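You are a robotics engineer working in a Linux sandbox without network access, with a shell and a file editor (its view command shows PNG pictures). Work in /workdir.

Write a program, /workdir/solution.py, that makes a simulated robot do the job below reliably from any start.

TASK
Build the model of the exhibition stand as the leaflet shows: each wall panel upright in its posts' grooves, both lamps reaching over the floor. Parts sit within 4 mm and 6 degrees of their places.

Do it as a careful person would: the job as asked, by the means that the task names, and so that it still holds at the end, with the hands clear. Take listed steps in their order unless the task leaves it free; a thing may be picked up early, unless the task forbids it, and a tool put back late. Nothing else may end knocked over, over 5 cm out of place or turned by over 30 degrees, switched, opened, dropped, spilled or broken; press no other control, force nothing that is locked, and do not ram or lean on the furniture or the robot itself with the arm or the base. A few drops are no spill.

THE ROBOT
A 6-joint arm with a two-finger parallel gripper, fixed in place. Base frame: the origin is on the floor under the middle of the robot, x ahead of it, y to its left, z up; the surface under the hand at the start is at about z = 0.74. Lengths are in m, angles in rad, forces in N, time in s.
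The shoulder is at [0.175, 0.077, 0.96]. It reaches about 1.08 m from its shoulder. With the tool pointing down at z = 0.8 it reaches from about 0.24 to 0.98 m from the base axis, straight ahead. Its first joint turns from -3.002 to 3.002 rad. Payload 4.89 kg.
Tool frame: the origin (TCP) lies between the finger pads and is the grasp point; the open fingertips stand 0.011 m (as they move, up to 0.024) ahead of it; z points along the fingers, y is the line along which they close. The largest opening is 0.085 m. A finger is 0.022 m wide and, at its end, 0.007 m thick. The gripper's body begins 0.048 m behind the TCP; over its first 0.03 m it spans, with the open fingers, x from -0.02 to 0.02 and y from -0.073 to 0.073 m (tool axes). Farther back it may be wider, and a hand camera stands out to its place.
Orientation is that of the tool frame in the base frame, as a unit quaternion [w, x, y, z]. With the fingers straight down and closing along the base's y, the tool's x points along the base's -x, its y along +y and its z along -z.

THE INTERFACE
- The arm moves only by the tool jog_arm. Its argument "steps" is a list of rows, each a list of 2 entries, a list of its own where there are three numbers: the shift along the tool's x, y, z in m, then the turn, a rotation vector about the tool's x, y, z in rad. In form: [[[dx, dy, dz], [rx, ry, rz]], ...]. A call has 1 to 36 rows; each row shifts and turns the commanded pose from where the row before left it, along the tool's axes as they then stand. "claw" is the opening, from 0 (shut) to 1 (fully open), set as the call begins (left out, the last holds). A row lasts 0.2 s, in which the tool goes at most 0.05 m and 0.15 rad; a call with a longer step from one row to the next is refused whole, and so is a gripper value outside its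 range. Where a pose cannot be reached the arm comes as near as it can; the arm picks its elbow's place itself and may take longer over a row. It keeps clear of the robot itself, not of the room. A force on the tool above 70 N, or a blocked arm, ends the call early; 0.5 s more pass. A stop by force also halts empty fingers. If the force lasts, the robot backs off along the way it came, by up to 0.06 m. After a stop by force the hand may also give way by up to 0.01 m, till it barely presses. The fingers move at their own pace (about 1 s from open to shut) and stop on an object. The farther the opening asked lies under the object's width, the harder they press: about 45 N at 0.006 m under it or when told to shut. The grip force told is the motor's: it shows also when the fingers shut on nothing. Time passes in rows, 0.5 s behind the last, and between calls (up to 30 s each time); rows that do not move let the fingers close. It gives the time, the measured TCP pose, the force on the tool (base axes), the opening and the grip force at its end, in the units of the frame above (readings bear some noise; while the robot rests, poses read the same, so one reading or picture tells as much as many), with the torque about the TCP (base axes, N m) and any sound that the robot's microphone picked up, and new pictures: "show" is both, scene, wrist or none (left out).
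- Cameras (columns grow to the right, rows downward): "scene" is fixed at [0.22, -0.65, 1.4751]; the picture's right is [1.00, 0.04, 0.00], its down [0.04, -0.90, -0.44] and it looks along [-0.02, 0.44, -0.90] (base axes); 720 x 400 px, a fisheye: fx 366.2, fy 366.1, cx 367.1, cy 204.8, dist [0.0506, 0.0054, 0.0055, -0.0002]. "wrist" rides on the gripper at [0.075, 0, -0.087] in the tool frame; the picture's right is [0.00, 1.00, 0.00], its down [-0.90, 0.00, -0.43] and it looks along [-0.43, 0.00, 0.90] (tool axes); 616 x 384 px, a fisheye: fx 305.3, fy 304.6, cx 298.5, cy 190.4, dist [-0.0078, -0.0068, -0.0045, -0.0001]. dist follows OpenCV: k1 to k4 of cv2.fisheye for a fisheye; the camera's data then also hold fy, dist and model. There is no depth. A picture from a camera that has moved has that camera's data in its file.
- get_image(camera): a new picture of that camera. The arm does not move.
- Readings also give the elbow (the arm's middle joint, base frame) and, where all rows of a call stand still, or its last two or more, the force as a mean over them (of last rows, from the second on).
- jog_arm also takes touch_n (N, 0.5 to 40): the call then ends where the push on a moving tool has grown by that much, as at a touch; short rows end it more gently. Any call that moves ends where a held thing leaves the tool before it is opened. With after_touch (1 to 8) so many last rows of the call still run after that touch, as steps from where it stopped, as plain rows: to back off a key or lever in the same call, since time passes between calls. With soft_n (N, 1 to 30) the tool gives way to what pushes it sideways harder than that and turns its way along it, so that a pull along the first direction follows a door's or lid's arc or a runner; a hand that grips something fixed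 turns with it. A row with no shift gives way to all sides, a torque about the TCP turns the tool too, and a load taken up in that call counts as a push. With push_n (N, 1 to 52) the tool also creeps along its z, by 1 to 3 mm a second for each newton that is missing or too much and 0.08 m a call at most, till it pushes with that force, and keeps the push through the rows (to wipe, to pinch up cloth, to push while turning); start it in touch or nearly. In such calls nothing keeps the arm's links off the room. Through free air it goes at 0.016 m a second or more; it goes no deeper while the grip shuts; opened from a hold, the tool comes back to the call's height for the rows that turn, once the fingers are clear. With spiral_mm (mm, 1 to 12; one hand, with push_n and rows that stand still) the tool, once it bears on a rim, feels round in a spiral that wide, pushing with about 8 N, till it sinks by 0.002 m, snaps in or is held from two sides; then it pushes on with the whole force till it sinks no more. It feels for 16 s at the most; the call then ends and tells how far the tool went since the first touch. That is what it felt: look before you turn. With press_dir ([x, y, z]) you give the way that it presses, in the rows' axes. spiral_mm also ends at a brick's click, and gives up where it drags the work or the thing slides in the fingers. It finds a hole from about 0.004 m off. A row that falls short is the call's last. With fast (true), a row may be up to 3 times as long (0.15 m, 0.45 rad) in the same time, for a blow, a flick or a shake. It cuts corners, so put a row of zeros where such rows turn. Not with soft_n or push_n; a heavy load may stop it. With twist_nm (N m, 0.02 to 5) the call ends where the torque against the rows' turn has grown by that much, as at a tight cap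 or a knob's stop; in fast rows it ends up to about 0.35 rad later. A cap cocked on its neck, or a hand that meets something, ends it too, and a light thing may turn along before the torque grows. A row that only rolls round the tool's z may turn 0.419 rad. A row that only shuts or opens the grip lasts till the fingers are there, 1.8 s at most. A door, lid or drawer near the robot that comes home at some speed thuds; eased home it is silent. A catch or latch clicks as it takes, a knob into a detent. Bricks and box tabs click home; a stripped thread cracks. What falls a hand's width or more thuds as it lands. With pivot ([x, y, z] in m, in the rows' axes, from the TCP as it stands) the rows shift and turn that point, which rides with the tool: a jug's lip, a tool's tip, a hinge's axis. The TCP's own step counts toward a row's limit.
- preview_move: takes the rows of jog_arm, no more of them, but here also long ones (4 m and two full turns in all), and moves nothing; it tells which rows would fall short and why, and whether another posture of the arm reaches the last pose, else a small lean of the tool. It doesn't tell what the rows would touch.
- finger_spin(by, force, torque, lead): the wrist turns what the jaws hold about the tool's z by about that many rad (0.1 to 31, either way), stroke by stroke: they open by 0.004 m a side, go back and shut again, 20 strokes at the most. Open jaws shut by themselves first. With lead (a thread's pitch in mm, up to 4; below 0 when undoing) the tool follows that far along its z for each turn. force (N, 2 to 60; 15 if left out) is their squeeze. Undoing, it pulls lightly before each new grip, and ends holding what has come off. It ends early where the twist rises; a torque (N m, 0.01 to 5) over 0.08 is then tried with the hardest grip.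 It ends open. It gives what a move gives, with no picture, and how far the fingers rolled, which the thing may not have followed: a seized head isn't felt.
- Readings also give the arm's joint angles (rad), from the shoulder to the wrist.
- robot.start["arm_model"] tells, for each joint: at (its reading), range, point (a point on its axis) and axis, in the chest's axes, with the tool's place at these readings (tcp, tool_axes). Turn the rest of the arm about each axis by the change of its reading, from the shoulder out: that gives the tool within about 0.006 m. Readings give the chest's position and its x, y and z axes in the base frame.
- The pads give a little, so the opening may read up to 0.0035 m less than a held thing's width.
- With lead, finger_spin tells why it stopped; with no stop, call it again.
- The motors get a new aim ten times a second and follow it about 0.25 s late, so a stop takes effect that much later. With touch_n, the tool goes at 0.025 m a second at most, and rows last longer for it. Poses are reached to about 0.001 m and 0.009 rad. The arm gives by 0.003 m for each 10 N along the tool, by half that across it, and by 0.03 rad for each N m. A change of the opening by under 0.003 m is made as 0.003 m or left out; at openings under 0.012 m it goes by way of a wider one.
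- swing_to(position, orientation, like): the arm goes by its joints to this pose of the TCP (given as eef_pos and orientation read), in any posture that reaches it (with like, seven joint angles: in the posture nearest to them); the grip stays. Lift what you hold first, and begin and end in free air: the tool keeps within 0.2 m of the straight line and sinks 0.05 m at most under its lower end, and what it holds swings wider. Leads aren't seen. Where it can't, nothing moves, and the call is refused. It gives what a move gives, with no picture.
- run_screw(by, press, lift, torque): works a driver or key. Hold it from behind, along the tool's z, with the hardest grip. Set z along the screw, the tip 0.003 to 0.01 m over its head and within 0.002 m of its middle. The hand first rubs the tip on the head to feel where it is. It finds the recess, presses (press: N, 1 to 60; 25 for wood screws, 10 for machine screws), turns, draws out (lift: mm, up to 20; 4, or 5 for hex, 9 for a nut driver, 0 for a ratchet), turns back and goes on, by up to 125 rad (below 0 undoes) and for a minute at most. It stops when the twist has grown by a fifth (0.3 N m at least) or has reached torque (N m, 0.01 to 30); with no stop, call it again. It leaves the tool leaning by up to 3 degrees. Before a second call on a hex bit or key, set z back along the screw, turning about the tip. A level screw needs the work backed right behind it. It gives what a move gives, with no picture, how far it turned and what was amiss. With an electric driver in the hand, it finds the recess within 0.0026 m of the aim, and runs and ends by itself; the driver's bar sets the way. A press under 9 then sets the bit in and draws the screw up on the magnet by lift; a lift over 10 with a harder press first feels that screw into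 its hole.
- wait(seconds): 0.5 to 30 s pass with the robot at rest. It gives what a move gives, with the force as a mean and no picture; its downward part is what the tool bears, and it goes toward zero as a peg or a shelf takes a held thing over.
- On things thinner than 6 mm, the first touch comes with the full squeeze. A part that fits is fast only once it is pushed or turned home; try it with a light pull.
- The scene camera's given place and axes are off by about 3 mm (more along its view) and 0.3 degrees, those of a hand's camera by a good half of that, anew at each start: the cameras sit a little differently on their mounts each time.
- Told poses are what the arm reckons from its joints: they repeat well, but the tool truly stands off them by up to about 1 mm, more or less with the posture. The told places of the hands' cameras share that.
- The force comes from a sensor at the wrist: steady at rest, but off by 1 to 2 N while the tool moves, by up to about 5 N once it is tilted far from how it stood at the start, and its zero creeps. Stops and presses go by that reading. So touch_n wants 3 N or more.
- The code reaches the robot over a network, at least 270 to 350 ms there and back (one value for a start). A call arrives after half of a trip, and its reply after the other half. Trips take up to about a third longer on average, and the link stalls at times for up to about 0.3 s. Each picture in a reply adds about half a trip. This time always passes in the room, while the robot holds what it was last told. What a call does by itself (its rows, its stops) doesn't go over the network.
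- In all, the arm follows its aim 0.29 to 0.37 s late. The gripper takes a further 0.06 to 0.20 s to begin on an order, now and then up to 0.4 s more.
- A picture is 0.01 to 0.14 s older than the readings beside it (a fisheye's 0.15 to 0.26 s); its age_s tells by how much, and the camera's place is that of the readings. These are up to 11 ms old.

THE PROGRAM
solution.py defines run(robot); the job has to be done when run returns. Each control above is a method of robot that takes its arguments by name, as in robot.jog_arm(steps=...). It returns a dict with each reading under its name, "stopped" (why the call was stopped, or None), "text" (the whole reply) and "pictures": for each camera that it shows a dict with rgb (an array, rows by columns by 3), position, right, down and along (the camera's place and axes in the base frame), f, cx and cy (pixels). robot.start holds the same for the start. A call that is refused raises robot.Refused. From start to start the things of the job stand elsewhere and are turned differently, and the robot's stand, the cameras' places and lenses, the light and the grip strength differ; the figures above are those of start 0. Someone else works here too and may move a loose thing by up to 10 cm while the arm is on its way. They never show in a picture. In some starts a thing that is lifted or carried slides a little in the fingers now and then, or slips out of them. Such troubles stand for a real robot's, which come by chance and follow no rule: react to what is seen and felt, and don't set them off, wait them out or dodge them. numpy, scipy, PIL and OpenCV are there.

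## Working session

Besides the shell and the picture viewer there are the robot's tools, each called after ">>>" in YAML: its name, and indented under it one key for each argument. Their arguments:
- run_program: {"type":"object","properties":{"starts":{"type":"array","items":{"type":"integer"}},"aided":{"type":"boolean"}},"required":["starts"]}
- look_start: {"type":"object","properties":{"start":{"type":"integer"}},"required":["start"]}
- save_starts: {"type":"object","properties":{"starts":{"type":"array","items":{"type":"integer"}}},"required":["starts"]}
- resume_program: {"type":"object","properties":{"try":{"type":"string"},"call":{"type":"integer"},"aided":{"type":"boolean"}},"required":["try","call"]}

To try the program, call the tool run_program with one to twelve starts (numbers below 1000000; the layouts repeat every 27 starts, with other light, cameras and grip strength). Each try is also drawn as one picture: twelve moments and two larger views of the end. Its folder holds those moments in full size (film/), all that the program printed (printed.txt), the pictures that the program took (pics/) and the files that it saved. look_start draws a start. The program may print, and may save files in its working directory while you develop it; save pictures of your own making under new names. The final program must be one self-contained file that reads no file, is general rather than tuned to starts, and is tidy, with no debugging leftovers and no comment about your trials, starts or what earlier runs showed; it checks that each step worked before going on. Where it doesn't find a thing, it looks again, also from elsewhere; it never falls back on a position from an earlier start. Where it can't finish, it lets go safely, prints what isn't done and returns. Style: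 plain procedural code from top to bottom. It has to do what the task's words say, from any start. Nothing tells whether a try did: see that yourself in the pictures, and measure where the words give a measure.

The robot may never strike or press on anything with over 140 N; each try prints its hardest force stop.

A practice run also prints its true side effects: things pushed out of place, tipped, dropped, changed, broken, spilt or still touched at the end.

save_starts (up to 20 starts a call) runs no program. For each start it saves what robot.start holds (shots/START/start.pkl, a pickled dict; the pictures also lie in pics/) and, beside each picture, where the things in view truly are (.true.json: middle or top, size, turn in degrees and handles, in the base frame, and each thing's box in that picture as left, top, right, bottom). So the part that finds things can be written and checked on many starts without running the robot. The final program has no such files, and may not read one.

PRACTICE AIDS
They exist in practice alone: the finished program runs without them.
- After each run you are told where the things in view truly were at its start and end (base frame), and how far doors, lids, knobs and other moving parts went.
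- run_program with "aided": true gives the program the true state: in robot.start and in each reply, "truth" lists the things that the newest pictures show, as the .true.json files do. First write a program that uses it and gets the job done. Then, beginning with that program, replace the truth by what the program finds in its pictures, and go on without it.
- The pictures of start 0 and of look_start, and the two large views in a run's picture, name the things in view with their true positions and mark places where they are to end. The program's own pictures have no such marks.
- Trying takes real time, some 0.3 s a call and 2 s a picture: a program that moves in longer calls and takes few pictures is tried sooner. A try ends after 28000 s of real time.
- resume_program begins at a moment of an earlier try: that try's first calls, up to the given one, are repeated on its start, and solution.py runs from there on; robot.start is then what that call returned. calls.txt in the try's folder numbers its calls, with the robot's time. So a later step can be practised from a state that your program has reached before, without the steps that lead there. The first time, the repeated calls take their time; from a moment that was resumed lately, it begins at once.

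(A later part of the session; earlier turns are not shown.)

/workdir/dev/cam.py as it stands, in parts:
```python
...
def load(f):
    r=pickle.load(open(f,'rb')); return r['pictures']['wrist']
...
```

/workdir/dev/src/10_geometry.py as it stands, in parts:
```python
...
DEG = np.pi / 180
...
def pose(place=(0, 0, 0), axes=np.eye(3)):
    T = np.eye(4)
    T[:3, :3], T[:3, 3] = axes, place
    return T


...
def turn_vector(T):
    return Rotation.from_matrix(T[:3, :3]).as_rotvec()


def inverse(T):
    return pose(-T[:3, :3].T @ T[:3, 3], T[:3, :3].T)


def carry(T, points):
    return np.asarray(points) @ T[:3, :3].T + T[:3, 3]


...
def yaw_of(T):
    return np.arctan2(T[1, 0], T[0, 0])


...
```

```bash
cd /workdir/dev; cat src/50_arm.py src/60_moves.py src/65_world.py src/70_routes.py
```

```text
# ---------------------------------------------------------------- the arm's geometry

FULL_OPENING = 0.085


def arm_sizes(start):
    model = start["arm_model"]
    points = np.array(model["point"])[[0, 1, 3, 4, 5, 6]]
    across = np.array(model["axis"][1])
    flat = points - np.outer((points - points[0]) @ across, across)
    return {"foot": points[0] + np.round(start["chest position"], 3),
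            "upper": np.linalg.norm(flat[2] - flat[1]), "fore": np.linalg.norm(flat[3] - flat[2]),
            "side": (points[4] - points[0]) @ across, "wrist": np.linalg.norm(flat[5] - flat[4] + (
                np.array(model["tool_axes"][2]) * ((flat[4] - flat[5]) @ model["tool_axes"][2]))),
            "hand": (np.array(model["tcp"]) - points[4]) @ model["tool_axes"][2],
            "range": np.array(model["range"])[[0, 1, 3, 4, 5, 6]]}


def turns(axis, angles):
    return Rotation.from_rotvec(np.outer(angles, axis)).as_matrix()


def joints_for(arm, tools):
    """Joint angles (elbow up) for tool poses, and how much reach is left; below 0 there is none."""
    tools = np.reshape(tools, (-1, 4, 4))
    wrist = tools[:, :3, 3] - arm["hand"] * tools[:, :3, 2] - arm["foot"]
    radius = np.maximum(np.hypot(wrist[:, 0], wrist[:, 1]), arm["side"] + MM)
    swing = np.arctan2(wrist[:, 1], wrist[:, 0]) - np.arcsin(arm["side"] / radius)
    axes = turns(Z, -swing) @ tools[:, :3, :3]
    lean = np.arcsin(np.clip(-axes[:, 1, 2], -1, 1))
    pitch = np.arctan2(-axes[:, 0, 2], -axes[:, 2, 2])
    rest = turns(X, lean) @ turns(Y, -pitch) @ axes
    roll = np.arctan2(rest[:, 1, 0], -rest[:, 0, 0])
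    out = np.sqrt(radius ** 2 - arm["side"] ** 2) - arm["wrist"] * np.cos(pitch)
    up = wrist[:, 2] + arm["wrist"] * np.sin(pitch)
    span, upper, fore = np.hypot(out, up), arm["upper"], arm["fore"]
    elbow = np.arccos(np.clip((span ** 2 - upper ** 2 - fore ** 2) / (2 * upper * fore), -1, 1))
    shoulder = np.arctan2(out, up) - np.arctan2(fore * np.sin(elbow), upper + fore * np.cos(elbow))
    joints = np.c_[swing, shoulder, elbow, shoulder + elbow - pitch, lean + np.pi / 2, roll]
    inside = ((joints > arm["range"][:, 0] + 0.1) & (joints < arm["range"][:, 1] - 0.1)).all(1)
    usable = inside & (np.abs(lean) < 68 * DEG) & (elbow < 2.6)
    return joints, np.where(usable, upper + fore - span - 3 * MM, -1.0)


def arm_frames(arm, joints):
    """Poses of the upper arm, the forearm, the wrist and the tool at these joint angles."""
    joints = np.reshape(joints, (-1, 6))
    frames = np.tile(np.eye(4), (4, len(joints), 1, 1))
    plane = turns(Z, joints[:, 0])
    pitches = np.cumsum(joints[:, 1:4] * (1, 1, -1), axis=1)
    for k in range(3):
        frames[k, :, :3, :3] = plane @ turns(Y, pitches[:, k])
    frames[3, :, :3, :3] = (frames[2, :, :3, :3] @ turns(X, np.pi / 2 - joints[:, 4])
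                            @ np.diag([-1.0, 1.0, -1.0]) @ turns(Z, joints[:, 5]))
    frames[0, :, :3, 3] = arm["foot"]
    frames[1, :, :3, 3] = frames[0, :, :3, 3] + arm["upper"] * frames[0, :, :3, 2]
    frames[2, :, :3, 3] = frames[1, :, :3, 3] + arm["fore"] * frames[1, :, :3, 2]
    frames[3, :, :3, 3] = (frames[2, :, :3, 3] + frames[2, :, :3, :3] @ (arm["wrist"], arm["side"], 0)
                           + arm["hand"] * frames[3, :, :3, 2])
    return frames


def bounds(low, high, T=np.eye(4)):
    """A box as its middle's pose and its half sizes."""
    low, high = np.asarray(low, float), np.asarray(high, float)
    return T @ pose((low + high) / 2), (high - low) / 2


def fingertip_ahead(opening):
    """The fingers swing forward as they shut."""
    link = 0.05715
    return 0.011 + 0.93 * (np.sqrt(link ** 2 - (opening / 2 - 0.0049) ** 2) - 0.043)


def finger_limits(opening):
    """Boxes round the pads, the fingers and their links, in the tool frame."""
    half, tip = opening / 2, fingertip_ahead(opening)
    limits = []
    for side in (-1, 1):
        for x, inner, outer, back, front in ((0.011, 0, 0.008, 0.040, 0), (0.0115, 0.002, 0.016, 0.050, 0.013),
                                             (0.0195, 0.003, 0.034, 0.075, 0.036)):
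            ys = sorted((side * (half + inner), side * (half + outer)))
            limits.append(((-x, ys[0], tip - back), (x, ys[1], tip - front)))
    return limits


@functools.lru_cache(maxsize=None)
def finger_solids(opening):
    """What of the hand hides things from its camera."""
    limits = finger_limits(opening) + [((-0.02, -0.075, -0.1), (0.02, 0.075, -0.056))]
    return [box(*np.transpose([low, high]) / MM + (-0.5, 0.5)) for low, high in limits]


def hand_boxes(opening):
    """The fingers, the gripper's body and the camera, in the tool frame."""
    limits = [((-0.040, -0.045, -0.300), (0.040, 0.045, -0.075)),
              ((0.035, -0.023, -0.130), (0.100, 0.023, -0.078)),
              ((-0.020, -0.066 - opening / 10, -0.100), (0.020, 0.066 + opening / 10, -0.048))]
    return [bounds(low, high) for low, high in limits + finger_limits(opening)]


LINK_BOXES = [(0, bounds((-0.055, 0.075, -0.06), (0.055, 0.20, 0.485))),
              (1, bounds((-0.045, -0.04, -0.06), (0.045, 0.055, 0.392))),
              (2, bounds((-0.04, -0.06, -0.04), (0.04, 0.175, 0.04))),
              (2, bounds((-0.06, 0.094, -0.04), (0.14, 0.174, 0.04)))]


def gaps(frames, halves, obstacles):
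    """For each of many boxes, a lower bound of its distance from the obstacles, up to 0.05 m."""
    nearest = np.full(len(frames), 0.05)
    others = np.array([T for T, _ in obstacles])
    other_halves = np.array([half for _, half in obstacles])
    local = np.einsum("mji,nmj->nmi", others[:, :3, :3], frames[:, None, :3, 3] - others[None, :, :3, 3])
    rough = np.linalg.norm(np.maximum(np.abs(local) - other_halves, 0), axis=2)
    n, m = np.nonzero(rough - np.linalg.norm(halves, axis=1)[:, None] < 0.05)
    A, B = frames[n, :3, :3].transpose(0, 2, 1), others[m, :3, :3].transpose(0, 2, 1)
    crossed = np.cross(A[:, :, None], B[:, None, :]).reshape(-1, 9, 3)
    lengths = np.linalg.norm(crossed, axis=2, keepdims=True)
    axes = np.concatenate([A, B, np.where(lengths > 1e-3, crossed / (lengths + 1e-12), A[:, :1])], axis=1)
    spread = (np.abs(axes @ A.transpose(0, 2, 1)) @ halves[n, :, None]
              + np.abs(axes @ B.transpose(0, 2, 1)) @ other_halves[m, :, None])
    offset = np.abs(axes @ (frames[n, :3, 3] - others[m, :3, 3])[:, :, None])
    np.minimum.at(nearest, n, (offset - spread).max(axis=(1, 2)))
    return nearest


def clearance(arm, joints, tool_boxes, obstacles):
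    """The room left between the obstacles and the arm with its tool's boxes, at each set of joint angles."""
    frames = arm_frames(arm, joints)
    boxes = LINK_BOXES + [(3, b) for b in tool_boxes]
    placed = np.concatenate([frames[link] @ T for link, (T, _) in boxes])
    halves = np.repeat([half for _, (_, half) in boxes], frames.shape[1], axis=0)
    return gaps(placed, halves, obstacles).reshape(len(boxes), -1).min(0)


def upright_tool(place, heading, tilt=0.0):
    """Fingers down, with the camera looking along the heading; a tilt turns the fingers that way too."""
    return flat_pose(*place, heading) @ turn(Y * (np.pi - tilt))


# ---------------------------------------------------------------- moving

class Trouble(Exception):
    """A step that did not work out."""


def take_reply(job, reply):
    job.reply = reply
    w, x, y, z = reply["orientation"]
    job.tool = pose(reply["eef_pos"], Rotation.from_quat([x, y, z, w]).as_matrix())
    job.width = reply["grip_width"]


def jog(job, poses, **options):
    """Runs through the poses, one row each, and keeps track of where the arm is aimed."""
    for first in range(0, len(poses), 36):
        stations = [job.aim] + list(poses[first:first + 36])
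        steps = [inverse(A) @ B for A, B in zip(stations, stations[1:])]
        rows = [[step[:3, 3].round(7).tolist(), turn_vector(step).round(7).tolist()] for step in steps]
        now = {key: value for key, value in options.items() if key != "show" or first + 36 >= len(poses)}
        take_reply(job, job.robot.jog_arm(steps=rows, **now))
        job.aim = stations[-1]
        distance, angle = apart(job.tool, job.aim)
        if job.reply["stopped"] or distance > 8 * MM or angle > 0.06:
            fine = [between(A, B, share) for A, B in zip(stations, stations[1:]) for share in np.linspace(0, 1, 26)]
            job.aim = min(fine, key=lambda T: np.dot(apart(T, job.tool), (1, 0.05)))
            return False
    return True


def settle_aim(job):
    """In free air the arm stands within a millimetre and half a degree of its aim."""
    shift = job.tool[:3, 3] - job.aim[:3, 3]
    twist = turn_vector(job.tool @ inverse(job.aim))
    job.aim = pose(job.aim[:3, 3] + shift - np.clip(shift, -0.9 * MM, 0.9 * MM),
                   turn(twist - np.clip(twist, -0.007, 0.007))[:3, :3] @ job.aim[:3, :3])


def line(A, B, step=0.04):
    distance, angle = apart(A, B)
    count = int(max(distance / step, angle / (3.3 * step))) + 1
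    return [between(A, B, (k + 1) / count) for k in range(count)]


def arc(arm, A, B, step=0.04):
    """Poses from A to B, evenly in the joints."""
    ends = joints_for(arm, [A, B])[0]
    count = 1
    while True:
        poses = arm_frames(arm, np.linspace(*ends, count + 1))[3]
        sizes = np.array([apart(P, Q) for P, Q in zip(poses, poses[1:])]) / (step, 3.3 * step)
        if sizes.max() <= 1.1:
            return list(poses[1:-1]) + [B]
        count = int(count * sizes.max()) + 1


def glide(job, poses, **options):
    """A move through free air, which has to arrive."""
    arrived = jog(job, poses, **options)
    settle_aim(job)
    if not arrived:
        raise Trouble("the arm did not arrive: " + (job.reply["stopped"] or "it fell short"))


def snap(job, poses=(), **options):
    """Takes a picture with the wrist camera, after a move if one is given."""
    last = poses[-1] if len(poses) else job.aim
    glide(job, list(poses) + [last] * 4, show="wrist", **options)
    picture = job.reply["pictures"]["wrist"]
    job.tool = camera_pose(picture) @ inverse(job.told_mount)
    return {"rgb": picture["rgb"], "tool": job.tool, "eye": job.tool @ job.mount, "opening": job.width,
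            "focal": np.array([picture["f"], picture["fy"]]), "centre": np.array([picture["cx"], picture["cy"]]),
            "lens": np.r_[picture["dist"][::-1], 1.0], "gain": job.gain}


def polar(job, radius, bearing, z):
    return np.r_[job.arm["foot"][:2] + radius * np.array([np.cos(bearing), np.sin(bearing)]), z]


def bearing_of(job, point):
    """The distance and the direction of a point from the arm's first axis."""
    x, y = point[:2] - job.arm["foot"][:2]
    return np.hypot(x, y), np.arctan2(y, x)


def begin(robot):
    job = SimpleNamespace(robot=robot, arm=arm_sizes(robot.start), gain=np.ones(3), level=0.74, things=[],
                          held=None, chance=np.random.default_rng(0))
    take_reply(job, robot.start)
    job.tool[:3, :3] = Rotation.from_matrix(np.transpose(robot.start["arm_model"]["tool_axes"])).as_matrix()
    job.aim = job.tool
    job.mount = job.told_mount = inverse(job.tool) @ camera_pose(robot.start["pictures"]["wrist"])
    return job


# ---------------------------------------------------------------- what stands where

@dataclass(eq=False)
class Thing:
    kind: str
    pose: np.ndarray
    seat: np.ndarray = None


def outline_boxes(kind, T):
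    """Boxes round a thing of this kind and pose."""
    form = SHAPES[kind]
    if kind == "leaflet":
        slope = form["high"] - form["low"]
        slanted = T @ turn(X * np.arctan2(slope[2], slope[1]))
        return [bounds((-0.215, 0, -0.05), (0.215, np.hypot(*slope[1:]) + 0.01, 0.006), slanted)]
    if kind in ("lamp", "beam"):
        return [bounds(body["corners"].min(0), body["corners"].max(0), T) for body in form["solids"]]
    return [bounds(form["low"], form["high"], T)]


def scenery(job, *without):
    """The things that can hide something from the camera."""
    return [(SHAPES[thing.kind]["solids"], thing.pose) for thing in job.things if thing not in without]


def obstacles_but(job, *without):
    bench = bounds((-3, -3, job.level - 0.5), (3, 3, job.level))
    return [bench] + [b for thing in job.things if thing not in without for b in outline_boxes(thing.kind, thing.pose)]


def laden_boxes(opening, kind=None, hold=None):
    return hand_boxes(opening) + (outline_boxes(kind, hold) if kind else [])


def set_floor(job, T):
    """Notes where the floor is, and with it all that is built on it."""
    job.floor.pose = flat_pose(T[0, 3], T[1, 3], job.level, yaw_of(T))
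    for thing in job.things:
        if thing.seat is not None:
            thing.pose = job.floor.pose @ thing.seat


# ---------------------------------------------------------------- ways through the room

def room(job, poses, boxes, obstacles):
    """The clearance at each of the tool's poses; below 0 also where it is out of reach."""
    joints, reach = joints_for(job.arm, poses)
    return np.where(reach > 0, clearance(job.arm, joints, boxes, obstacles), -1.0)


def joint_span(first, second):
    """About how far the hand goes between two sets of joint angles."""
    return np.linalg.norm((second - first) * (0.8, 0.8, 0.5, 0.35, 0.35, 0.15), axis=-1)


def lifts(job, T, boxes, obstacles):
    """Poses straight above T to which the way is free."""
    column = [moved(T, Z * height) for height in np.arange(0, 0.255, 0.01)]
    free = room(job, column, boxes, obstacles)
    top = max(np.logical_and.accumulate(free >= min(free[0] - MM, 4 * MM)).sum() - 1, 0)
    return [column[k] for k in (0, 4, 8, 13, 19) if k < top] + [column[top]]


def clear_test(job, ends, boxes, obstacles, margin):
    """A test for joint moves: they keep the margin, or gain it on leaving an end that has less."""
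    at_ends = clearance(job.arm, ends, boxes, obstacles)

    def is_clear(first, second):
        joints = np.linspace(first, second, int(joint_span(first, second) / 0.01) + 2)
        wanted = np.min([free - MM + 0.08 * joint_span(end, joints) for end, free in zip(ends, at_ends)], axis=0)
        return (clearance(job.arm, joints, boxes, obstacles) >= np.clip(wanted, 2.5 * MM, margin)).all()

    return is_clear


def detour(job, ends, is_clear):
    """Grows trees of clear joint moves from both ends till they meet; gives the corners between, or None."""
    chance = np.random.default_rng(0)
    trees = [[[ends[0]]], [[ends[1]]]]
    for k in range(300):
        grown, other = trees[k % 2], trees[1 - k % 2]
        wish = ends[0] + np.clip(chance.uniform(-0.5, 1.5), 0, 1) * (ends[1] - ends[0])
        wish = wish + chance.normal((0, -0.25, 0.15, 0, 0, 0), (0.15, 0.2, 0.3, 0.35, 0.2, 0.4))
        path = min(grown, key=lambda path: joint_span(path[-1], wish))
        new = path[-1] + (wish - path[-1]) * min(chance.uniform(0.04, 0.3) / joint_span(path[-1], wish), 1)
        joints, reach = joints_for(job.arm, arm_frames(job.arm, new)[3])
        if reach[0] > 0 and np.allclose(joints[0], new, atol=0.01) and is_clear(path[-1], new):
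            grown.append(path + [new])
            meeting = min(other, key=lambda path: joint_span(path[-1], new))
            if is_clear(new, meeting[-1]):
                corners = (path + [new] + meeting[::-1])[::1 - 2 * (k % 2)]
                for j in range(len(corners) - 2, 0, -1):
                    if is_clear(corners[j - 1], corners[j + 1]):
                        del corners[j]
                return list(arm_frames(job.arm, corners)[3][1:-1])
    return None


def route(job, A, B, boxes, obstacles):
    """The corners of a clear way: straight up from A, by the joints, and straight down to B.  Or None."""
    def cost(pair):
        lowest = [min((T @ frame)[2, 3] - np.abs((T @ frame)[2, :3]) @ half for frame, half in boxes) for T in pair]
        too_low = np.maximum(job.level + 0.19 - np.array(lowest), 0).sum()
        return pair[0][2, 3] + pair[1][2, 3] + too_low * min(30 * apart(A, B)[0], 4)

    if joints_for(job.arm, B)[1][0] <= 0:
        return None
    ups, downs = lifts(job, A, boxes, obstacles), lifts(job, B, boxes, obstacles)
    for up, down in sorted(itertools.product(ups, downs), key=cost):
        ends = joints_for(job.arm, [up, down])[0]
        if clear_test(job, ends, boxes, obstacles, 20 * MM)(*ends):
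            return [A, up, down, B]
    ends = joints_for(job.arm, [ups[-1], downs[-1]])[0]
    for margin in (20 * MM, 8 * MM):
        corners = detour(job, ends, clear_test(job, ends, boxes, obstacles, margin))
        if corners is not None:
            return [A, ups[-1], *corners, downs[-1], B]
    return None


def way_to(job, goal, opening=None):
    """The rows of a clear way from here to the goal, with a rest at each corner."""
    if job.held:
        boxes = laden_boxes(job.width, job.held.kind, job.hold)
    else:
        boxes = hand_boxes(job.width) + hand_boxes(opening or job.width)[2:]
    corners = route(job, job.aim, goal, boxes, obstacles_but(job, job.held))
    if corners is None:
        raise Trouble("there is no clear way")
    rows = []
    for k, (A, B) in enumerate(zip(corners, corners[1:])):
        if max(apart(A, B)) > 1e-6:
            upright = k in (0, len(corners) - 2)
            rows += (line(A, B, 0.03) if upright else arc(job.arm, A, B, 0.04 if len(corners) == 4 else 0.025))
            rows += [B] * 2
    return rows[:-2]


def robot_allows(job, poses):
    """Whether the robot's own body leaves room for the arm on the way through these poses."""
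    stations = [job.aim] + poses
    steps = [inverse(A) @ B for A, B in zip(stations, stations[1:])]
    rows = [[step[:3, 3].tolist(), turn_vector(step).tolist()] for step in steps]
    try:
        return "robot's body" not in job.robot.preview_move(steps=rows)["text"]
    except job.robot.Refused:
        return True
```

```bash
cd /workdir/dev; cat src/75_survey.py src/80_grasps.py src/85_handle.py; cat x_log.py x_run1.py x_e2.py dbg.py build.py
```

```text
# ---------------------------------------------------------------- looking round

PANELS = [kind for kind in PARTS if kind.endswith("panel")]
LOOSE = ["beam", "counter", "tower", "table", "plinth", "lamp", "lamp"]


def look_from(job, goals, count=99):
    """Pictures from the first of these poses to which there is a way."""
    views = []
    for goal in goals:
        if len(views) < count:
            try:
                views.append(snap(job, way_to(job, goal, FULL_OPENING), claw=1))
            except Trouble:
                continue
    return views


def look_at(job, point, distance, count):
    """Pictures of a point from several sides."""
    goals = []
    for side, tilt in ((0, 0.1), (1.2, 0.1), (-1.2, 0.1), (0, 0.55), (0.6, 0.55), (-0.6, 0.55), (0, -0.3), (0, 0.9)):
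        T = upright_tool((0, 0, 0), bearing_of(job, point)[1] + side, tilt)
        T = moved(T, point - carry(T @ job.mount, Z * distance))
        if room(job, [T], hand_boxes(FULL_OPENING), obstacles_but(job))[0] > 20 * MM:
            goals.append(T)
    return look_from(job, goals, count)


def look_over_bench(job, turned=0.0):
    """Two rows of pictures across the bench, on both sides of the floor."""
    radius, bearing = bearing_of(job, job.floor.pose[:3, 3])
    far = np.clip(radius + 0.07, 0.62, 0.79)
    stations = [(radius - 0.17, bearing + side / radius, 1.15) for side in (-0.33, 0, 0.33)]
    stations += [(far, bearing + side / far, 1.09) for side in (0.44, 0.22, 0, -0.22, -0.44)]
    return look_from(job, [upright_tool(polar(job, r, b, z), b + turned) for r, b, z in stations])


def best_in(job, views, kind, centre, radius, rest=np.eye(4), without=(), count=2):
    """The rating and the pose of the best match for a kind of thing on the bench round a centre."""
    others = scenery(job, *without)
    depths = [depth_map(view, others) for view in views]
    found = search(views, depths, SHAPES[kind], rest, np.r_[centre[:2], job.level], radius, others, count)
    return found[0] if found else (0, None)


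def find_floor(job):
    """Looks ahead and to both sides till the floor shows."""
    bearing = bearing_of(job, job.tool[:3, 3])[1]
    glide(job, line(job.aim, moved(job.aim, Z * max(1.15 - job.aim[2, 3], 0))), claw=1)
    for side, radius in itertools.product((0, 0.7, -0.7, 1.4, -1.4, 2.1, -2.1), (0.5, 0.62)):
        for view in look_from(job, [upright_tool(polar(job, radius, bearing + side, 1.2), bearing + side, 0.1)]):
            view["gain"] = bench_gain(view["rgb"])
            rating, T = best_in(job, [view], "floor", carry(view["eye"], Z * 0.55), 0.6)
            if rating > 0.55:
                job.floor = Thing("floor", T)
                job.things.append(job.floor)
                return
    raise Trouble("the floor is not to be seen")


def calibration_views(job):
    """Close pictures of the floor with the hand turned and tilted in several ways."""
    middle = job.floor.pose[:3, 3] * (1, 1, 0) + Z * (job.level + 0.23)
    goals = []
    for side, tilt, back in ((0, 0, 0.05), (0, 0.45, 0.12), (1.57, 0, 0.04), (1.57, -0.5, -0.12),
                             (-1.57, 0, 0.04), (-1.57, -0.5, -0.12), (2.7, 0, 0.04)):
        heading = bearing_of(job, middle)[1] + side
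        goals.append(upright_tool(middle - back * turn(Z * heading)[:3, 0], heading, tilt))
    return look_from(job, goals)


def note_racked_parts(job, views, rack):
    """Notes the posts in their rack's holes, or the panels in the slots where their colours show."""
    if rack.kind == "post rack":
        job.things += [Thing("post", rack.pose @ seat(x, y, 4)) for x, y in POST_RACK_HOLES]
        return
    guesses = [rack.pose @ seat(x, y, 0, yaw) for x, y in ((0, 0), (10, 10), (10, -10), (-10, 10), (-10, -10))
               for yaw in (0, 90)]
    rack.pose = max((judge(views, SHAPES[rack.kind], T, (4, 4, 1, 0.1, 0.1, 3), scenery(job, rack)) for T in guesses),
                    key=lambda found: found[0])[1]
    panels = [Thing("white panel", rack.pose @ seat(0, y, 4)) for y in PANEL_RACK_SLOTS]
    job.things += panels
    match = {(panel, kind): colour_match(views, SHAPES[kind], panel.pose, scenery(job, panel))
             for panel in panels for kind in PANELS}
    order = max(itertools.permutations(PANELS), key=lambda kinds: sum(match[pair] for pair in zip(panels, kinds)))
    for panel, kind in zip(panels, order):
        panel.kind = kind
    for panel in panels:
        panel.pose = fit(views, SHAPES[panel.kind], panel.pose, (2, 1, 1, 2, 0.2, 1), scenery(job, panel),
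                         panel.pose)[0]


def survey(job):
    """Finds the floor, sets the camera's mount right on it, and notes all else on the bench."""
    find_floor(job)
    views = look_over_bench(job)
    job.gain = np.median([bench_gain(view["rgb"]) for view in views], axis=0)
    for view in views:
        view["gain"] = job.gain
    rating, T = best_in(job, views, "floor", job.floor.pose[:3, 3], 0.15, without=[job.floor])
    if rating > 0.4:
        set_floor(job, T)
    floor, correction = calibrate(views + calibration_views(job), job.floor.pose)
    job.mount, job.level = job.mount @ correction, floor[2, 3]
    set_floor(job, floor)
    missing = ["leaflet", "post rack", "panel rack"] + LOOSE
    for turned in (None, 1.2, -1.2):
        if missing and turned:
            views = views[:8] + look_over_bench(job, turned)
        for kind in list(missing):
            rating, T = best_in(job, views, kind, floor[:3, 3], 0.65, count=4 if kind == "leaflet" else 2)
            if rating > (0.2 if kind == "panel rack" or turned == -1.2 else 0.3):
                missing.remove(kind)
                job.things.append(Thing(kind, T))
                if kind.endswith("rack"):
                    note_racked_parts(job, views, job.things[-1])
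    job.bench_views = views[:8]


def find_again(job, thing):
    """Looks for a thing that is not where it was: first near that place, then all over the bench."""
    gone = [thing] + [part for part in job.things if thing is job.floor and part.seat is not None]
    for radius in (0.15, 0.65):
        centre = (thing if radius < 0.5 else job.floor).pose[:3, 3]
        views = look_at(job, centre, 0.4, 3) if radius < 0.5 else look_over_bench(job)
        if views:
            rating, T = max([judge(views, SHAPES[thing.kind], thing.pose, (3, 3, 1, 2, 2, 5), scenery(job, *gone)),
                             best_in(job, views, thing.kind, centre, radius, without=gone)],
                            key=lambda found: found[0])
            if rating > 0.3:
                thing.pose = T
                set_floor(job, job.floor.pose)
                return
    raise Trouble(f"the {thing.kind} is not to be seen")


# ---------------------------------------------------------------- choosing a grasp

BACK_OFF = 0.05
HOVER = 0.009
TILTS = (0, 5, 10, 15, 20, 25, 30, 37, 45, 60, -5, -10, -15, -22, -30, -45)


@functools.lru_cache(maxsize=None)
def grasps_of(kind):
    """Ways to hold a part, as tool poses in the part's frame, the handiest first.
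    Jaws that come askew turn a small part square as they shut."""
    how, found = PARTS[kind], []
    headings = max(how.turns, 4)
    for k, tilt, (rank, (x, z, bite)) in itertools.product(range(headings), TILTS, enumerate(how.grips)):
        if how.widths[k % 2] is None:
            continue
        width = how.widths[k % 2] * MM
        tool = upright_tool((x * MM, 0, z * MM), 2 * np.pi * k / headings, tilt * DEG)
        tool = tool @ pose(Z * (bite * MM - fingertip_ahead(width)))
        frames, halves = map(np.array, zip(*hand_boxes(width)[:3]))
        if gaps(tool @ frames, halves, outline_boxes(kind, np.eye(4))).min() < 4 * MM:
            continue
        penalty = (tilt / 25 if tilt >= 0 else 0.5 - tilt / 15) + 0.5 * min(rank, 2) + (width > 0.06)
        found += [SimpleNamespace(tool=tool, taking=turn(Z * skew * DEG) @ tool, width=width, penalty=penalty + extra,
                                  opening=min(width * (1 + abs(skew) / 80) + 2 * gap * MM, FULL_OPENING))
                  for gap, skew, extra in ((9, 0, 0), (4, 0, 0.8), (4, 20, 4), (4, -20, 4))
                  if skew == 0 or kind in ("tower", "plinth", "lamp")]
    return sorted(found, key=lambda grasp: grasp.penalty)


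def strain(job, poses, boxes, obstacles):
    """Nothing where the poses leave room and reach to spare, and infinite where they leave none."""
    joints, reach = joints_for(job.arm, poses)
    gap = clearance(job.arm, joints, boxes, obstacles).min() if reach.min() > 0 else -1
    if gap < 1.5 * MM or np.ptp(joints[:, 5]) > 1:
        return np.inf
    return 3 * max(1 - gap / (7 * MM), 0) + 2 * max(1 - reach.min() / 0.04, 0)


def backed_off(tool, distance=BACK_OFF):
    return tool @ pose(-Z * distance)


def way_out(job, part):
    """The shift that takes a part out of its seat or rack, or off the bench."""
    depth = PARTS[part.kind].depth if part.seat is not None else 0
    for rack in job.things:
        if rack.kind.endswith("rack") and inside(SHAPES[rack.kind]["solids"], (inverse(rack.pose) @ part.pose)[None, :3, 3]):
            depth = job.level + SHAPES[rack.kind]["high"][2] - part.pose[2, 3]
    return part.pose[:3, 2] * (depth + 0.01) if part.pose[2, 2] > 0.98 else Z * 0.02


def hand_strain(job, grasp, tool, shift, obstacles):
    """The strain of coming to this tool pose with the hand open, and of leaving by the shift with it shut."""
    coming = [backed_off(tool, d) for d in np.linspace(0, BACK_OFF, 4)]
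    leaving = [moved(tool, shift * share) for share in np.linspace(0, 1, 4)]
    first = strain(job, leaving, hand_boxes(grasp.width), obstacles)
    return first if first == np.inf else max(first, strain(job, coming, hand_boxes(grasp.opening), obstacles))


def ranked_plans(job, parts, goal, depth):
    """Plans to bring one of the parts to the goal, which lies so deep, from the easiest on."""
    kind, waiting = parts[0].kind, []
    count = PARTS[kind].turns
    spins = [turn(Z * 2 * np.pi * k / count) for k in range(count)]
    around = {part: (obstacles_but(job, part), way_out(job, part)) for part in parts}
    at_goal, strains = obstacles_but(job, *parts), {}
    for grasp in grasps_of(kind):
        while waiting and waiting[0].cost <= grasp.penalty + 0.3:
            yield waiting.pop(0)
        for part, (obstacles, shift) in around.items():
            taking = hand_strain(job, grasp, part.pose @ grasp.taking, shift, obstacles)
            for spin in spins if taking < np.inf else []:
                tool = goal @ spin @ grasp.tool
                key = (tool.round(5) + 0.0).tobytes(), grasp.opening
                if key not in strains:
                    strains[key] = hand_strain(job, grasp, tool, Z * (depth + HOVER), at_goal)
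                rolls = joints_for(job.arm, [part.pose @ grasp.taking, tool])[0][:, 5]
                cost = grasp.penalty + taking + strains[key] + 0.1 * np.abs(rolls).sum()
                if cost < np.inf:
                    waiting.append(SimpleNamespace(part=part, grasp=grasp, spin=spin, cost=cost))
        waiting.sort(key=lambda plan: plan.cost)
    yield from waiting


def choose_plan(job, parts, goal, depth):
    """The easiest plan for which there is a clear way, or None."""
    for plan in itertools.islice(ranked_plans(job, parts, goal, depth), 25):
        part, grasp = plan.part, plan.grasp
        take = part.pose @ grasp.taking
        over = moved(goal @ plan.spin @ grasp.tool, Z * (depth + HOVER))
        boxes = laden_boxes(grasp.width, part.kind, inverse(grasp.tool))
        if (route(job, job.aim, backed_off(take), hand_boxes(grasp.opening), obstacles_but(job))
                and route(job, moved(take, way_out(job, part)), over, boxes, obstacles_but(job, part))
                and robot_allows(job, arc(job.arm, job.aim, backed_off(take), 0.15) + [take])):
            return plan
    return None


# ---------------------------------------------------------------- taking a part

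def claw_for(opening):
    return float(np.clip(opening / FULL_OPENING, 0, 1))


def feel(job, goal, force, step, **options):
    """Goes straight to the goal and stops at a touch.  Tells whether it arrived."""
    return jog(job, line(job.aim, goal, step), touch_n=force, **options)


def still_there(job, part, view):
    """Measures a part in a close picture; False if it is not where it was thought to be."""
    spread = (2, 2, 1, 3, 0.3, 2) if part.kind in PANELS else (3, 3, 1, 0.7, 0.7, 6)
    rating, T = judge([view], SHAPES[part.kind], part.pose, spread, scenery(job, part), (10, 6, 3, 1.5), part.pose)
    if rating > 0.25:
        part.pose = T
    return rating > 0.25


def take(job, plan):
    """Grasps the plan's part and lifts it out."""
    part, grasp = plan.part, plan.grasp
    claw = claw_for(grasp.opening)
    view = snap(job, way_to(job, backed_off(part.pose @ grasp.taking), grasp.opening), claw=claw)
    if not still_there(job, part, view):
        find_again(job, part)
        raise Trouble(f"the {part.kind} had moved")
    target = part.pose @ grasp.taking
    glide(job, line(job.aim, backed_off(target, BACK_OFF - 0.005)))
    if not feel(job, target, 5, 4 * MM):
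        glide(job, line(job.aim, backed_off(target), 0.01))
        raise Trouble(f"the fingers met something on their way to the {part.kind}")
    settle_aim(job)
    jog(job, [job.aim], claw=0)
    if abs(job.width - grasp.width) > 2.5 * MM:
        jog(job, [job.aim], claw=claw)
        glide(job, line(job.aim, backed_off(target), 0.01))
        raise Trouble(f"the fingers did not get the {part.kind}")
    offset = inverse(target) @ job.tool
    job.held, job.grasp = part, grasp
    job.hold = inverse(grasp.tool @ pose(offset[:3, 3] * (1, 0, 1)) @ turn(turn_vector(offset) * Y))
    shift, part.seat = way_out(job, part), None
    glide(job, line(job.aim, moved(job.aim, shift), 0.008))


# ---------------------------------------------------------------- putting a part in

def measure_hold(job, view):
    """Measures how the held part sits between the fingers."""
    form = SHAPES[job.held.kind]
    T, agreement, _ = fit([view], form, job.tool @ job.hold, (1.5, 0.6, 1.5, 0.2, 1, 0.2), frame=job.tool,
                          reaches=(8, 4, 2.5, 1.5))
    job.hold = inverse(job.tool) @ T
    return agreement


def measure_seat(job, view, place):
    """Where a seat of the floor lies in this picture."""
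    others = scenery(job, job.floor, job.held) + ([(SHAPES[job.held.kind]["solids"], job.tool @ job.hold)]
                                                  if job.held else [])
    goal = job.floor.pose @ place
    floor, agreement, _ = fit([view], SHAPES["floor"], job.floor.pose, (2, 2, 1, 0.1, 0.1, 0.5), others,
                              pose(goal[:3, 3]), (8, 4, 2.5, 1.5))
    set_floor(job, floor)
    return floor @ place, agreement


def steer(job, wanted, tolerance):
    """Brings the held part's underside over the wanted pose more finely than the arm's own steps."""
    for attempt in range(12):
        part = job.tool @ job.hold
        miss, twist = wanted[:3, 3] - part[:3, 3], turn_vector(wanted @ inverse(part))
        if np.abs(miss @ wanted[:3, :2]).max() < tolerance * (1 + attempt / 8) and abs(twist[2]) < 0.35 * DEG:
            return
        lean = np.r_[job.chance.uniform(-0.5, 0.5, 2) * DEG * (attempt > 0), 0]
        aim = moved(turned_about(part[:3, 3], twist + lean) @ job.tool, miss)
        jog(job, [aim])
        settle_aim(job)


def height_over(job, goal):
    return (job.tool @ job.hold)[2, 3] - goal[2, 3]


def poke(job, goal, depth):
    """Lowers the held part straight down; True if it comes to sit at the goal."""
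    def lower_to(height, force, step):
        return feel(job, moved(job.aim, Z * (height - height_over(job, goal))), force, step)

    if depth > 0.008:
        if not lower_to(depth - 5 * MM, 4, MM):
            return False
        lower_to(3 * MM, 12, 4 * MM)
    lower_to(-3 * MM, 5 if depth < 0.008 else 10, MM)
    return height_over(job, goal) < 2.5 * MM


def put_in(job, place):
    """Carries the held part to its seat and works it in."""
    part = job.held
    depth = PARTS[part.kind].depth

    def over(goal, height):
        return moved(goal, Z * (depth + height)) @ inverse(job.hold)

    goal = job.floor.pose @ place
    above = lifts(job, over(goal, HOVER), laden_boxes(job.width, part.kind, job.hold), obstacles_but(job, part))
    glide(job, way_to(job, above[min(1, len(above) - 1)]))
    feel(job, over(goal, HOVER), 5, 4 * MM)
    for attempt in range(5):
        view = snap(job)
        measure_hold(job, view)
        goal, agreement = measure_seat(job, view, place)
        glide(job, line(job.aim, over(goal, 3 * MM), 0.005))
        steer(job, moved(goal, Z * (depth + 3 * MM)), 0.25 * MM)
        if poke(job, goal, depth):
            return
        glide(job, line(job.aim, moved(job.aim, Z * (depth + HOVER - height_over(job, goal))), 0.008))
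    raise Trouble(f"the {part.kind} does not go in")


def let_go(job):
    """Opens the fingers a little and draws them off the part; gives a picture of it."""
    part, job.held = job.held, None
    part.pose = job.tool @ job.hold
    jog(job, [job.aim], claw=claw_for(job.grasp.opening))
    return snap(job, line(job.aim, backed_off(job.aim), 0.01))


def build_in(job, kind, place):
    parts = [thing for thing in job.things if thing.kind == kind and thing.seat is None]
    plan = choose_plan(job, parts, job.floor.pose @ place, PARTS[kind].depth)
    if plan is None:
        raise Trouble(f"there is no way to bring the {kind} to its place")
    take(job, plan)
    put_in(job, place @ plan.spin)
    view = let_go(job)
    plan.part.seat = place @ plan.spin
    goal, _ = measure_seat(job, view, plan.part.seat)
    judge([view], SHAPES[kind], goal, (1, 1, 1, 1, 1, 2), scenery(job, plan.part))


# ======== dev logging
import pickle, time, os, copy
np.set_printoptions(suppress=True, linewidth=220, precision=2)
DEV = SimpleNamespace(job=None, n=0, calls=0, t0=time.time(), fits=[], quiet=0)
def show(T): return f"{(T[:3,3]*1000).round(1)} yaw {yaw_of(T)/DEG:.1f} tilt {(T[:2,2]/DEG).round(1)}"
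def tw(T): return f"{(T[:3,3]*1000).round(2)} {(turn_vector(T)/DEG).round(2)}"
def P(*a): print(f"[{DEV.calls}]", *a, flush=True)
def kind_of(form): return next((k for k, f in SHAPES.items() if f is form), '?')
class Counting:
    def __init__(s, r): s._r = r
    def __getattr__(s, k):
        v = getattr(s._r, k)
        if k in ('jog_arm', 'preview_move', 'wait', 'get_image'):
            def f(**kw):
                DEV.calls += 1
                r = v(**kw)
                if k == 'jog_arm' and r['stopped'] and 'touch' not in r['stopped']: P('   STOPPED', r['stopped'], r['contact_force'], r['grip_width'])
                if k == 'jog_arm':
                    for l in r['text'].split('\n'):
                        if 'sound' in l or 'heard' in l or 'thud' in l: P('   SOUND', l)
                return r
            return f
        return v
def wrap(name, after=None, before=None):
    f = globals()[name]
    def g(*a, **k):
        b = before(*a, **k) if before else None
        try: r = f(*a, **k)
        except Trouble as e:
            if name in ('build_in', 'survey', 'way_to'): P('  TROUBLE in', name, e)
            raise
        if after: after(r, b, *a, **k)
        return r
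    globals()[name] = g
def dump_view(v, job):
    d = {k: x for k, x in v.items() if k not in ('slopes', 'tones', 'rgb', 'truth')}
    d['png'] = cv2.imencode('.png', v['rgb'])[1]
    d['things'] = [(t.kind, t.pose.copy(), t is job.held) for t in job.things]; d['hold'] = getattr(job, 'hold', None); d['calls'] = DEV.calls
    d['truth'] = job.reply.get('truth'); d['reply'] = {k: x for k, x in job.reply.items() if k not in ('pictures', 'truth')}; d['cam'] = camera_pose(job.reply['pictures']['wrist'])
    os.makedirs('v', exist_ok=True); pickle.dump(d, open(f'v/{DEV.calls:04d}.pkl', 'wb'))
wrap('snap', lambda r, b, job, *a, **k: dump_view(r, job))
wrap('best_in', lambda r, b, job, views, kind, *a, **k: P('  best', kind, round(r[0], 2), show(r[1]) if r[1] is not None else ''))
wrap('calibrate', lambda r, b, *a: P('  calibrate', len(a[0]), show(r[0]), tw(r[1])))
def checkpoint(job):
    d = {k: v for k, v in vars(job).items() if k not in ('robot', 'bench_views', 'reply')}
    d['things'] = [(t.kind, t.pose, t.seat) for t in job.things]; d['floor'] = job.things.index(job.floor); d['held'] = None; d.pop('grasp', None)
    os.makedirs('c', exist_ok=True); pickle.dump(d, open(f'c/{DEV.calls:04d}.pkl', 'wb'))
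def restore(robot, f):
    d = pickle.load(open(f, 'rb')); job = SimpleNamespace(**d); job.robot = robot
    job.things = [Thing(*t) for t in d['things']]; job.floor = job.things[d['floor']]; job.reply = robot.start
    DEV.calls = int(f[-8:-4]); return job
wrap('build_in', None, lambda job, kind, *a: (checkpoint(job), P('=====', kind, round(time.time() - DEV.t0), 's'))[0])
wrap('choose_plan', lambda r, b, job, *a: P('  plan', r and (round(float(r.cost), 1), tw(r.grasp.tool), round(r.grasp.opening, 3))))
wrap('way_to')
def _judge(r, b, views, form, T, *a, **k):
    if len(views) == 1 and DEV.job is not None: P('  judge', kind_of(form), round(r[0], 2), tw(inverse(T) @ r[1]))
wrap('judge', _judge)
wrap('take', lambda r, b, job, plan: P('  took', round(job.width * 1e3, 1), tw(job.grasp.tool @ job.hold)))
wrap('measure_hold', lambda r, b, job, view: P('  hold', np.round(r, 2), tw(job.hold @ inverse(b))), lambda job, view: job.hold)
wrap('measure_seat', lambda r, b, job, view, place: P('  seat', np.round(r[1], 2), tw(inverse(b) @ r[0])), lambda job, view, place: job.floor.pose @ place)
wrap('steer', lambda r, b, job, wanted, tol: P('  steer', DEV.calls - b, tw(inverse(wanted) @ job.tool @ job.hold)), lambda *a: DEV.calls)
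wrap('poke', lambda r, b, job, goal, depth: P('  POKE', job.held.kind, r, tw(inverse(goal) @ job.tool @ job.hold), job.reply['contact_force']))

def run(robot):
    robot = Counting(robot)
    job = begin(robot)
    survey(job)
    DEV.job = job
    for step in STEPS:
        for kind, place in sorted(step, key=lambda pair: -bearing_of(job, (job.floor.pose @ pair[1])[:3, 3])[0]):
            for attempt in range(3):
                try:
                    build_in(job, kind, place)
                    break
                except Trouble as e:
                    if job.held: return
    snap(job, way_to(job, moved(job.aim, Z*0.1)))
    P('done', round(time.time() - DEV.t0))

def run(robot):
    robot = Counting(robot)
    job = begin(robot)
    find_floor(job)
    look_over_bench(job); calibration_views(job)
import numpy as np, cv2, pickle, glob, sys
np.set_printoptions(suppress=True,linewidth=180,precision=4)
for f in sorted(glob.glob('/workdir/dev/src/*.py')): exec(compile(open(f).read(),f,'exec'))
def save(im,f='/workdir/dev/m.png'): cv2.imwrite(f,np.ascontiguousarray(im[:,:,::-1]))
def tile(ims,n):
    h=max(i.shape[0] for i in ims);w=max(i.shape[1] for i in ims)
    ims=[np.pad(i,((0,h-i.shape[0]),(0,w-i.shape[1]),(0,0))) for i in ims]
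    while len(ims)%n: ims.append(np.zeros_like(ims[0]))
    return np.vstack([np.hstack(ims[i:i+n]) for i in range(0,len(ims),n)])
def surveys():
    for f in sorted(glob.glob('/workdir/runs/01[12]_*/survey.pkl')):
        V,th,arm,m=pickle.load(open(f,'rb'))
        yield int(f.split('start')[1].split('/')[0]),V,{k:list(v.values()) for k,v in th.items()},arm,m
def TP(t): return flat_pose(t['centre'][0],t['centre'][1],t['foot_top_z'][0],t['yaw']*DEG)
def ortho(v,F,z,w=1.3,h=0.9,res=0.002,img=None):
    xs=np.arange(-w/2,w/2,res); ys=np.arange(h/2,-h/2,-res)
    P=np.stack([*np.meshgrid(xs,ys),np.zeros((len(ys),len(xs)))],-1); P=carry(F,P); P[...,2]=z
    return sample(v['rgb'] if img is None else img,project(v,P))
def over(v,items,size=440,zoom=None,at=None,others=(),gam=0.7):
    """items: list of (shape,T); crop round the first"""
    ps=[project(v,carry(T,visible_edges(v,f,T,others)[:,0])) for f,T in items]
    p=ps[0]
    if len(p)==0 and at is None: return np.zeros((size,size,3),np.uint8)
    if at is not None: mid=project(v,carry(items[0][1],np.array(at)*MM)); z=zoom
    else: mid=(p.min(0)+p.max(0))/2; z=zoom or size/((p.max(0)-p.min(0)).max()+12)
    M=np.array([[z,0,size/2-z*mid[0]],[0,z,size/2-z*mid[1]]])
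    im=cv2.warpAffine(v['rgb'],M,(size,size),flags=cv2.INTER_CUBIC)
    im=(255*(im/255)**gam).astype(np.uint8)
    for k,p in enumerate(ps):
        for q in p@M[:,:2].T+M[:,2]: cv2.circle(im,(int(round(q[0])),int(round(q[1]))),1 if z>2.5 else 0,[(255,0,0),(0,255,0),(0,0,255)][k%3],-1)
    return im
def oldview(f,opening=0.085):
    r=pickle.load(open(f'/workdir/runs/{f}.pkl','rb')); c=r['pictures']['wrist']
    st=pickle.load(open('/workdir/shots/0/start.pkl','rb')); T0=pose(st['eef_pos'],Rotation.from_matrix(np.transpose(st['arm_model']['tool_axes'])).as_matrix())
    told=inverse(T0)@camera_pose(st['pictures']['wrist']); x=np.load('/workdir/dev/cal0.npy')
    C=camera_pose(c)
    return dict(rgb=c['rgb'],tool=C@inverse(told),eye=C@pose(x[4:7])@turn(x[7:10]),opening=opening,focal=np.array([c['f'],c['fy']]),centre=np.array([c['cx'],c['cy']]),lens=np.r_[c['dist'][::-1],1.0])
def show(T): return f"{(T[:3,3]*1000).round(2)} yaw {yaw_of(T)/DEG:.2f} tilt {(T[:2,2]/DEG).round(2)}"
KIND={'model floor':'floor','grooved post':'post','white wall panel':'white panel','orange wall panel':'orange panel','teal wall panel':'teal panel','purple wall panel':'purple panel','model counter':'counter','model plinth':'plinth','model tower':'tower','model table':'table','fascia beam':'beam','model lamp':'lamp'}
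def truths(th):
    out=[]
    for k,ts in th.items():
        for t in ts:
            T=TP(t)
            if k=='model lamp': T=T@pose((0,.0148,0))
            if 'panel' in k: T=T@pose((0,0,.06))@turn(X*0.035*0)@pose((0,0,-.06))
            out.append((KIND[k],T))
    return out
def rv(run,n):
    f=glob.glob(f'/workdir/runs/{run}*/v/{n:04d}.pkl')[0]; v=pickle.load(open(f,'rb')); v['rgb']=cv2.imdecode(v['png'],1); return v
def items(v,held_first=True):
    it=[(k,v['tool']@v['hold']) for k,T,h in v['things'] if h]+[(k,T) for k,T,h in v['things'] if not h]
    return it
def overall(v,z=2,it=None,crop=None,gam=0.8,step=1):
    it=items(v) if it is None else it
    im=cv2.resize(v['rgb'],None,fx=z,fy=z,interpolation=cv2.INTER_CUBIC); im=(255*(im/255)**gam).astype(np.uint8)
    for i,(k,T) in enumerate(it):
        e=visible_edges(v,SHAPES[k],T,[(SHAPES[a]['solids'],U) for a,U in it if U is not T])
        for q in ((project(v,carry(T,e[::step,0]))+0.5)*z-0.5): cv2.circle(im,(int(round(q[0])),int(round(q[1]))),1 if z>2 else 0,(255,0,0) if i==0 else (0,0,255),-1)
    if crop: im=im[crop[1]*z:crop[3]*z,crop[0]*z:crop[2]*z]
    return im
def tw(T): return f"{(T[:3,3]*1000).round(2)} {(turn_vector(T)/DEG).round(2)}"
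#!/usr/bin/env python3
"""build.py [extra.py ...]: concatenates src/*.py (and dev extras) into solution.py"""
import glob,sys
parts=sorted(glob.glob('/workdir/dev/src/*.py'))+sys.argv[1:]
open('/workdir/solution.py','w').write(''.join(open(f).read() for f in parts))
```

```bash
cd /workdir/dev; cat > t21.py <<'EOF'
from dbg import *
for run in ('017_start1','017_start28'):
    print(run)
    for f in sorted(glob.glob(f'/workdir/runs/{run}/v/*.pkl')):
        v=pickle.load(open(f,'rb')); r=v['reply']
        w,x,y,z=r['orientation']; Tr=pose(r['eef_pos'],Rotation.from_quat([x,y,z,w]).as_matrix())
        C=v['cam']
        M=inverse(Tr)@C
        # nominal
        d=C[:3,3]-carry(Tr,[0.075,0,-0.087])
        print(f[-8:-4], 'mount(tool)',(M[:3,3]*1000).round(2),'rot',(turn_vector(M)/DEG).round(2),' base off',(d*1000).round(2), 'pos',np.array(r['eef_pos']), 'yaw',round(yaw_of(Tr)/DEG))
EOF
python3 t21.py
```

```text
017_start1
0002 mount(tool) [ 75.74   0.28 -86.79] rot [-19.96 -19.99  88.3 ]  base off [-0.76  0.08 -0.29] pos [0.5409 0.1344 1.1997] yaw -164
0003 mount(tool) [ 75.86   0.78 -86.72] rot [-20.   -20.02  88.43]  base off [-1.1   0.36 -0.28] pos [0.5503 0.2229 1.15  ] yaw -156
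0004 mount(tool) [ 75.39   0.95 -86.87] rot [-19.96 -19.97  88.46]  base off [-0.98  0.3  -0.13] pos [0.3975 0.4194 1.1499] yaw -129
0005 mount(tool) [ 74.93   0.76 -86.67] rot [-19.87 -19.96  88.3 ]  base off [-0.72  0.23 -0.33] pos [0.1732 0.5263 1.1499] yaw -102
0006 mount(tool) [ 74.84   0.76 -86.89] rot [-19.96 -19.96  88.33]  base off [-0.73  0.25 -0.11] pos [0.148  0.7733 1.0893] yaw -97
0007 mount(tool) [ 74.87   1.01 -86.64] rot [-19.95 -19.87  88.39]  base off [-0.88  0.51 -0.37] pos [0.3605 0.7178 1.0898] yaw -113
0008 mount(tool) [ 75.28   0.81 -86.84] rot [-19.98 -19.93  88.4 ]  base off [-0.81  0.29 -0.16] pos [0.5488 0.6045 1.09  ] yaw -129
0009 mount(tool) [ 75.4    0.79 -86.89] rot [-19.95 -19.92  88.47]  base off [-0.78  0.41 -0.11] pos [0.6979 0.4455 1.0896] yaw -145
0010 mount(tool) [ 75.5    0.43 -86.35] rot [-19.94 -20.05  88.36]  base off [-0.61  0.25 -0.65] pos [0.7967 0.2494 1.0899] yaw -161
0011 mount(tool) [ 75.4    0.87 -86.84] rot [-20.08 -19.96  88.38]  base off [-0.93  0.24 -0.16] pos [0.4737 0.5119 0.9696] yaw -129
0012 mount(tool) [ 75.69   0.52 -86.69] rot [-20.08 -19.91  88.42]  base off [-0.71 -0.06 -0.58] pos [0.4295 0.4581 0.9699] yaw -129
0013 mount(tool) [ 74.13   0.08 -86.84] rot [-20.03 -19.92  88.37]  base off [-0.73  0.49 -0.16] pos [0.5359 0.5263 0.9694] yaw -39
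0014 mount(tool) [ 74.17   0.63 -86.96] rot [-20.02 -19.98  88.33]  base off [-0.94 -0.04 -0.43] pos [0.4115 0.6278 0.97  ] yaw -39
0015 mount(tool) [ 75.87  -0.35 -86.69] rot [-19.99 -20.07  88.34]  base off [-0.9   0.27 -0.31] pos [0.4738 0.5775 0.9696] yaw 141
0016 mount(tool) [ 75.66  -0.31 -86.32] rot [-20.   -19.98  88.36]  base off [-0.9   0.33 -0.28] pos [0.5985 0.4759 0.9698] yaw 141
0018 mount(tool) [ 74.44  -0.55 -87.09] rot [-19.99 -19.92  88.34]  base off [-0.75  0.25  0.09] pos [0.5407 0.5684 0.9695] yaw 26
017_start28
0002 mount(tool) [ 76.17  -0.76 -86.94] rot [-19.91 -19.94  88.37]  base off [ 0.15 -1.38 -0.18] pos [0.2885 0.4455 1.2   ] yaw -117
0003 mount(tool) [ 75.25  -1.03 -86.99] rot [-19.82 -19.97  88.37]  base off [ 0.19 -1.04 -0.01] pos [0.5509 0.2234 1.15  ] yaw -156
0004 mount(tool) [ 75.47  -0.35 -86.67] rot [-19.82 -20.11  88.4 ]  base off [-0.02 -0.58 -0.33] pos [0.3984 0.4197 1.1501] yaw -129
0005 mount(tool) [ 76.06  -0.43 -86.7 ] rot [-19.82 -19.92  88.43]  base off [ 0.2  -1.13 -0.31] pos [0.1744 0.5271 1.1501] yaw -102
0006 mount(tool) [ 75.48  -0.18 -86.7 ] rot [-19.85 -19.89  88.45]  base off [ 0.13 -0.5  -0.3 ] pos [0.1483 0.7739 1.0902] yaw -96
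0007 mount(tool) [ 75.76  -0.39 -86.64] rot [-19.78 -19.94  88.45]  base off [ 0.06 -0.85 -0.36] pos [0.3611 0.7187 1.0903] yaw -113
0008 mount(tool) [ 76.04  -0.47 -86.8 ] rot [-19.82 -20.04  88.35]  base off [-0.29 -1.11 -0.21] pos [0.5498 0.6061 1.0903] yaw -129
0009 mount(tool) [ 75.34  -0.77 -86.71] rot [-19.84 -20.09  88.36]  base off [ 0.16 -0.83 -0.29] pos [0.6987 0.4449 1.0901] yaw -145
0010 mount(tool) [ 75.38  -1.13 -86.38] rot [-19.85 -20.15  88.26]  base off [-0.   -1.19 -0.62] pos [0.7982 0.2498 1.09  ] yaw -161
0011 mount(tool) [ 75.73  -0.51 -86.84] rot [-19.81 -19.97  88.37]  base off [-0.06 -0.89 -0.16] pos [0.4747 0.5128 0.9702] yaw -129
0012 mount(tool) [ 76.28  -0.53 -86.99] rot [-19.91 -20.07  88.29]  base off [-0.32 -1.22 -0.57] pos [0.4308 0.4587 0.9703] yaw -129
0013 mount(tool) [ 75.85   0.49 -86.84] rot [-19.97 -19.76  88.4 ]  base off [ 0.35 -0.91 -0.17] pos [0.5371 0.5267 0.97  ] yaw -39
0014 mount(tool) [ 75.14   0.46 -86.52] rot [-19.9  -19.71  88.35]  base off [-0.02 -0.58 -0.36] pos [0.4129 0.6271 0.9704] yaw -39
0015 mount(tool) [ 74.59  -0.52 -86.66] rot [-19.98 -20.16  88.35]  base off [-0.01 -0.67 -0.34] pos [0.4749 0.5778 0.97  ] yaw 141
0016 mount(tool) [ 74.25  -0.83 -87.34] rot [-19.96 -20.07  88.32]  base off [ 0.12 -1.16 -0.06] pos [0.5998 0.4764 0.9701] yaw 141
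0018 mount(tool) [ 74.79   0.71 -86.64] rot [-20.13 -19.93  88.44]  base off [ 0.12 -0.73 -0.37] pos [0.542  0.5687 0.97  ] yaw 26
```

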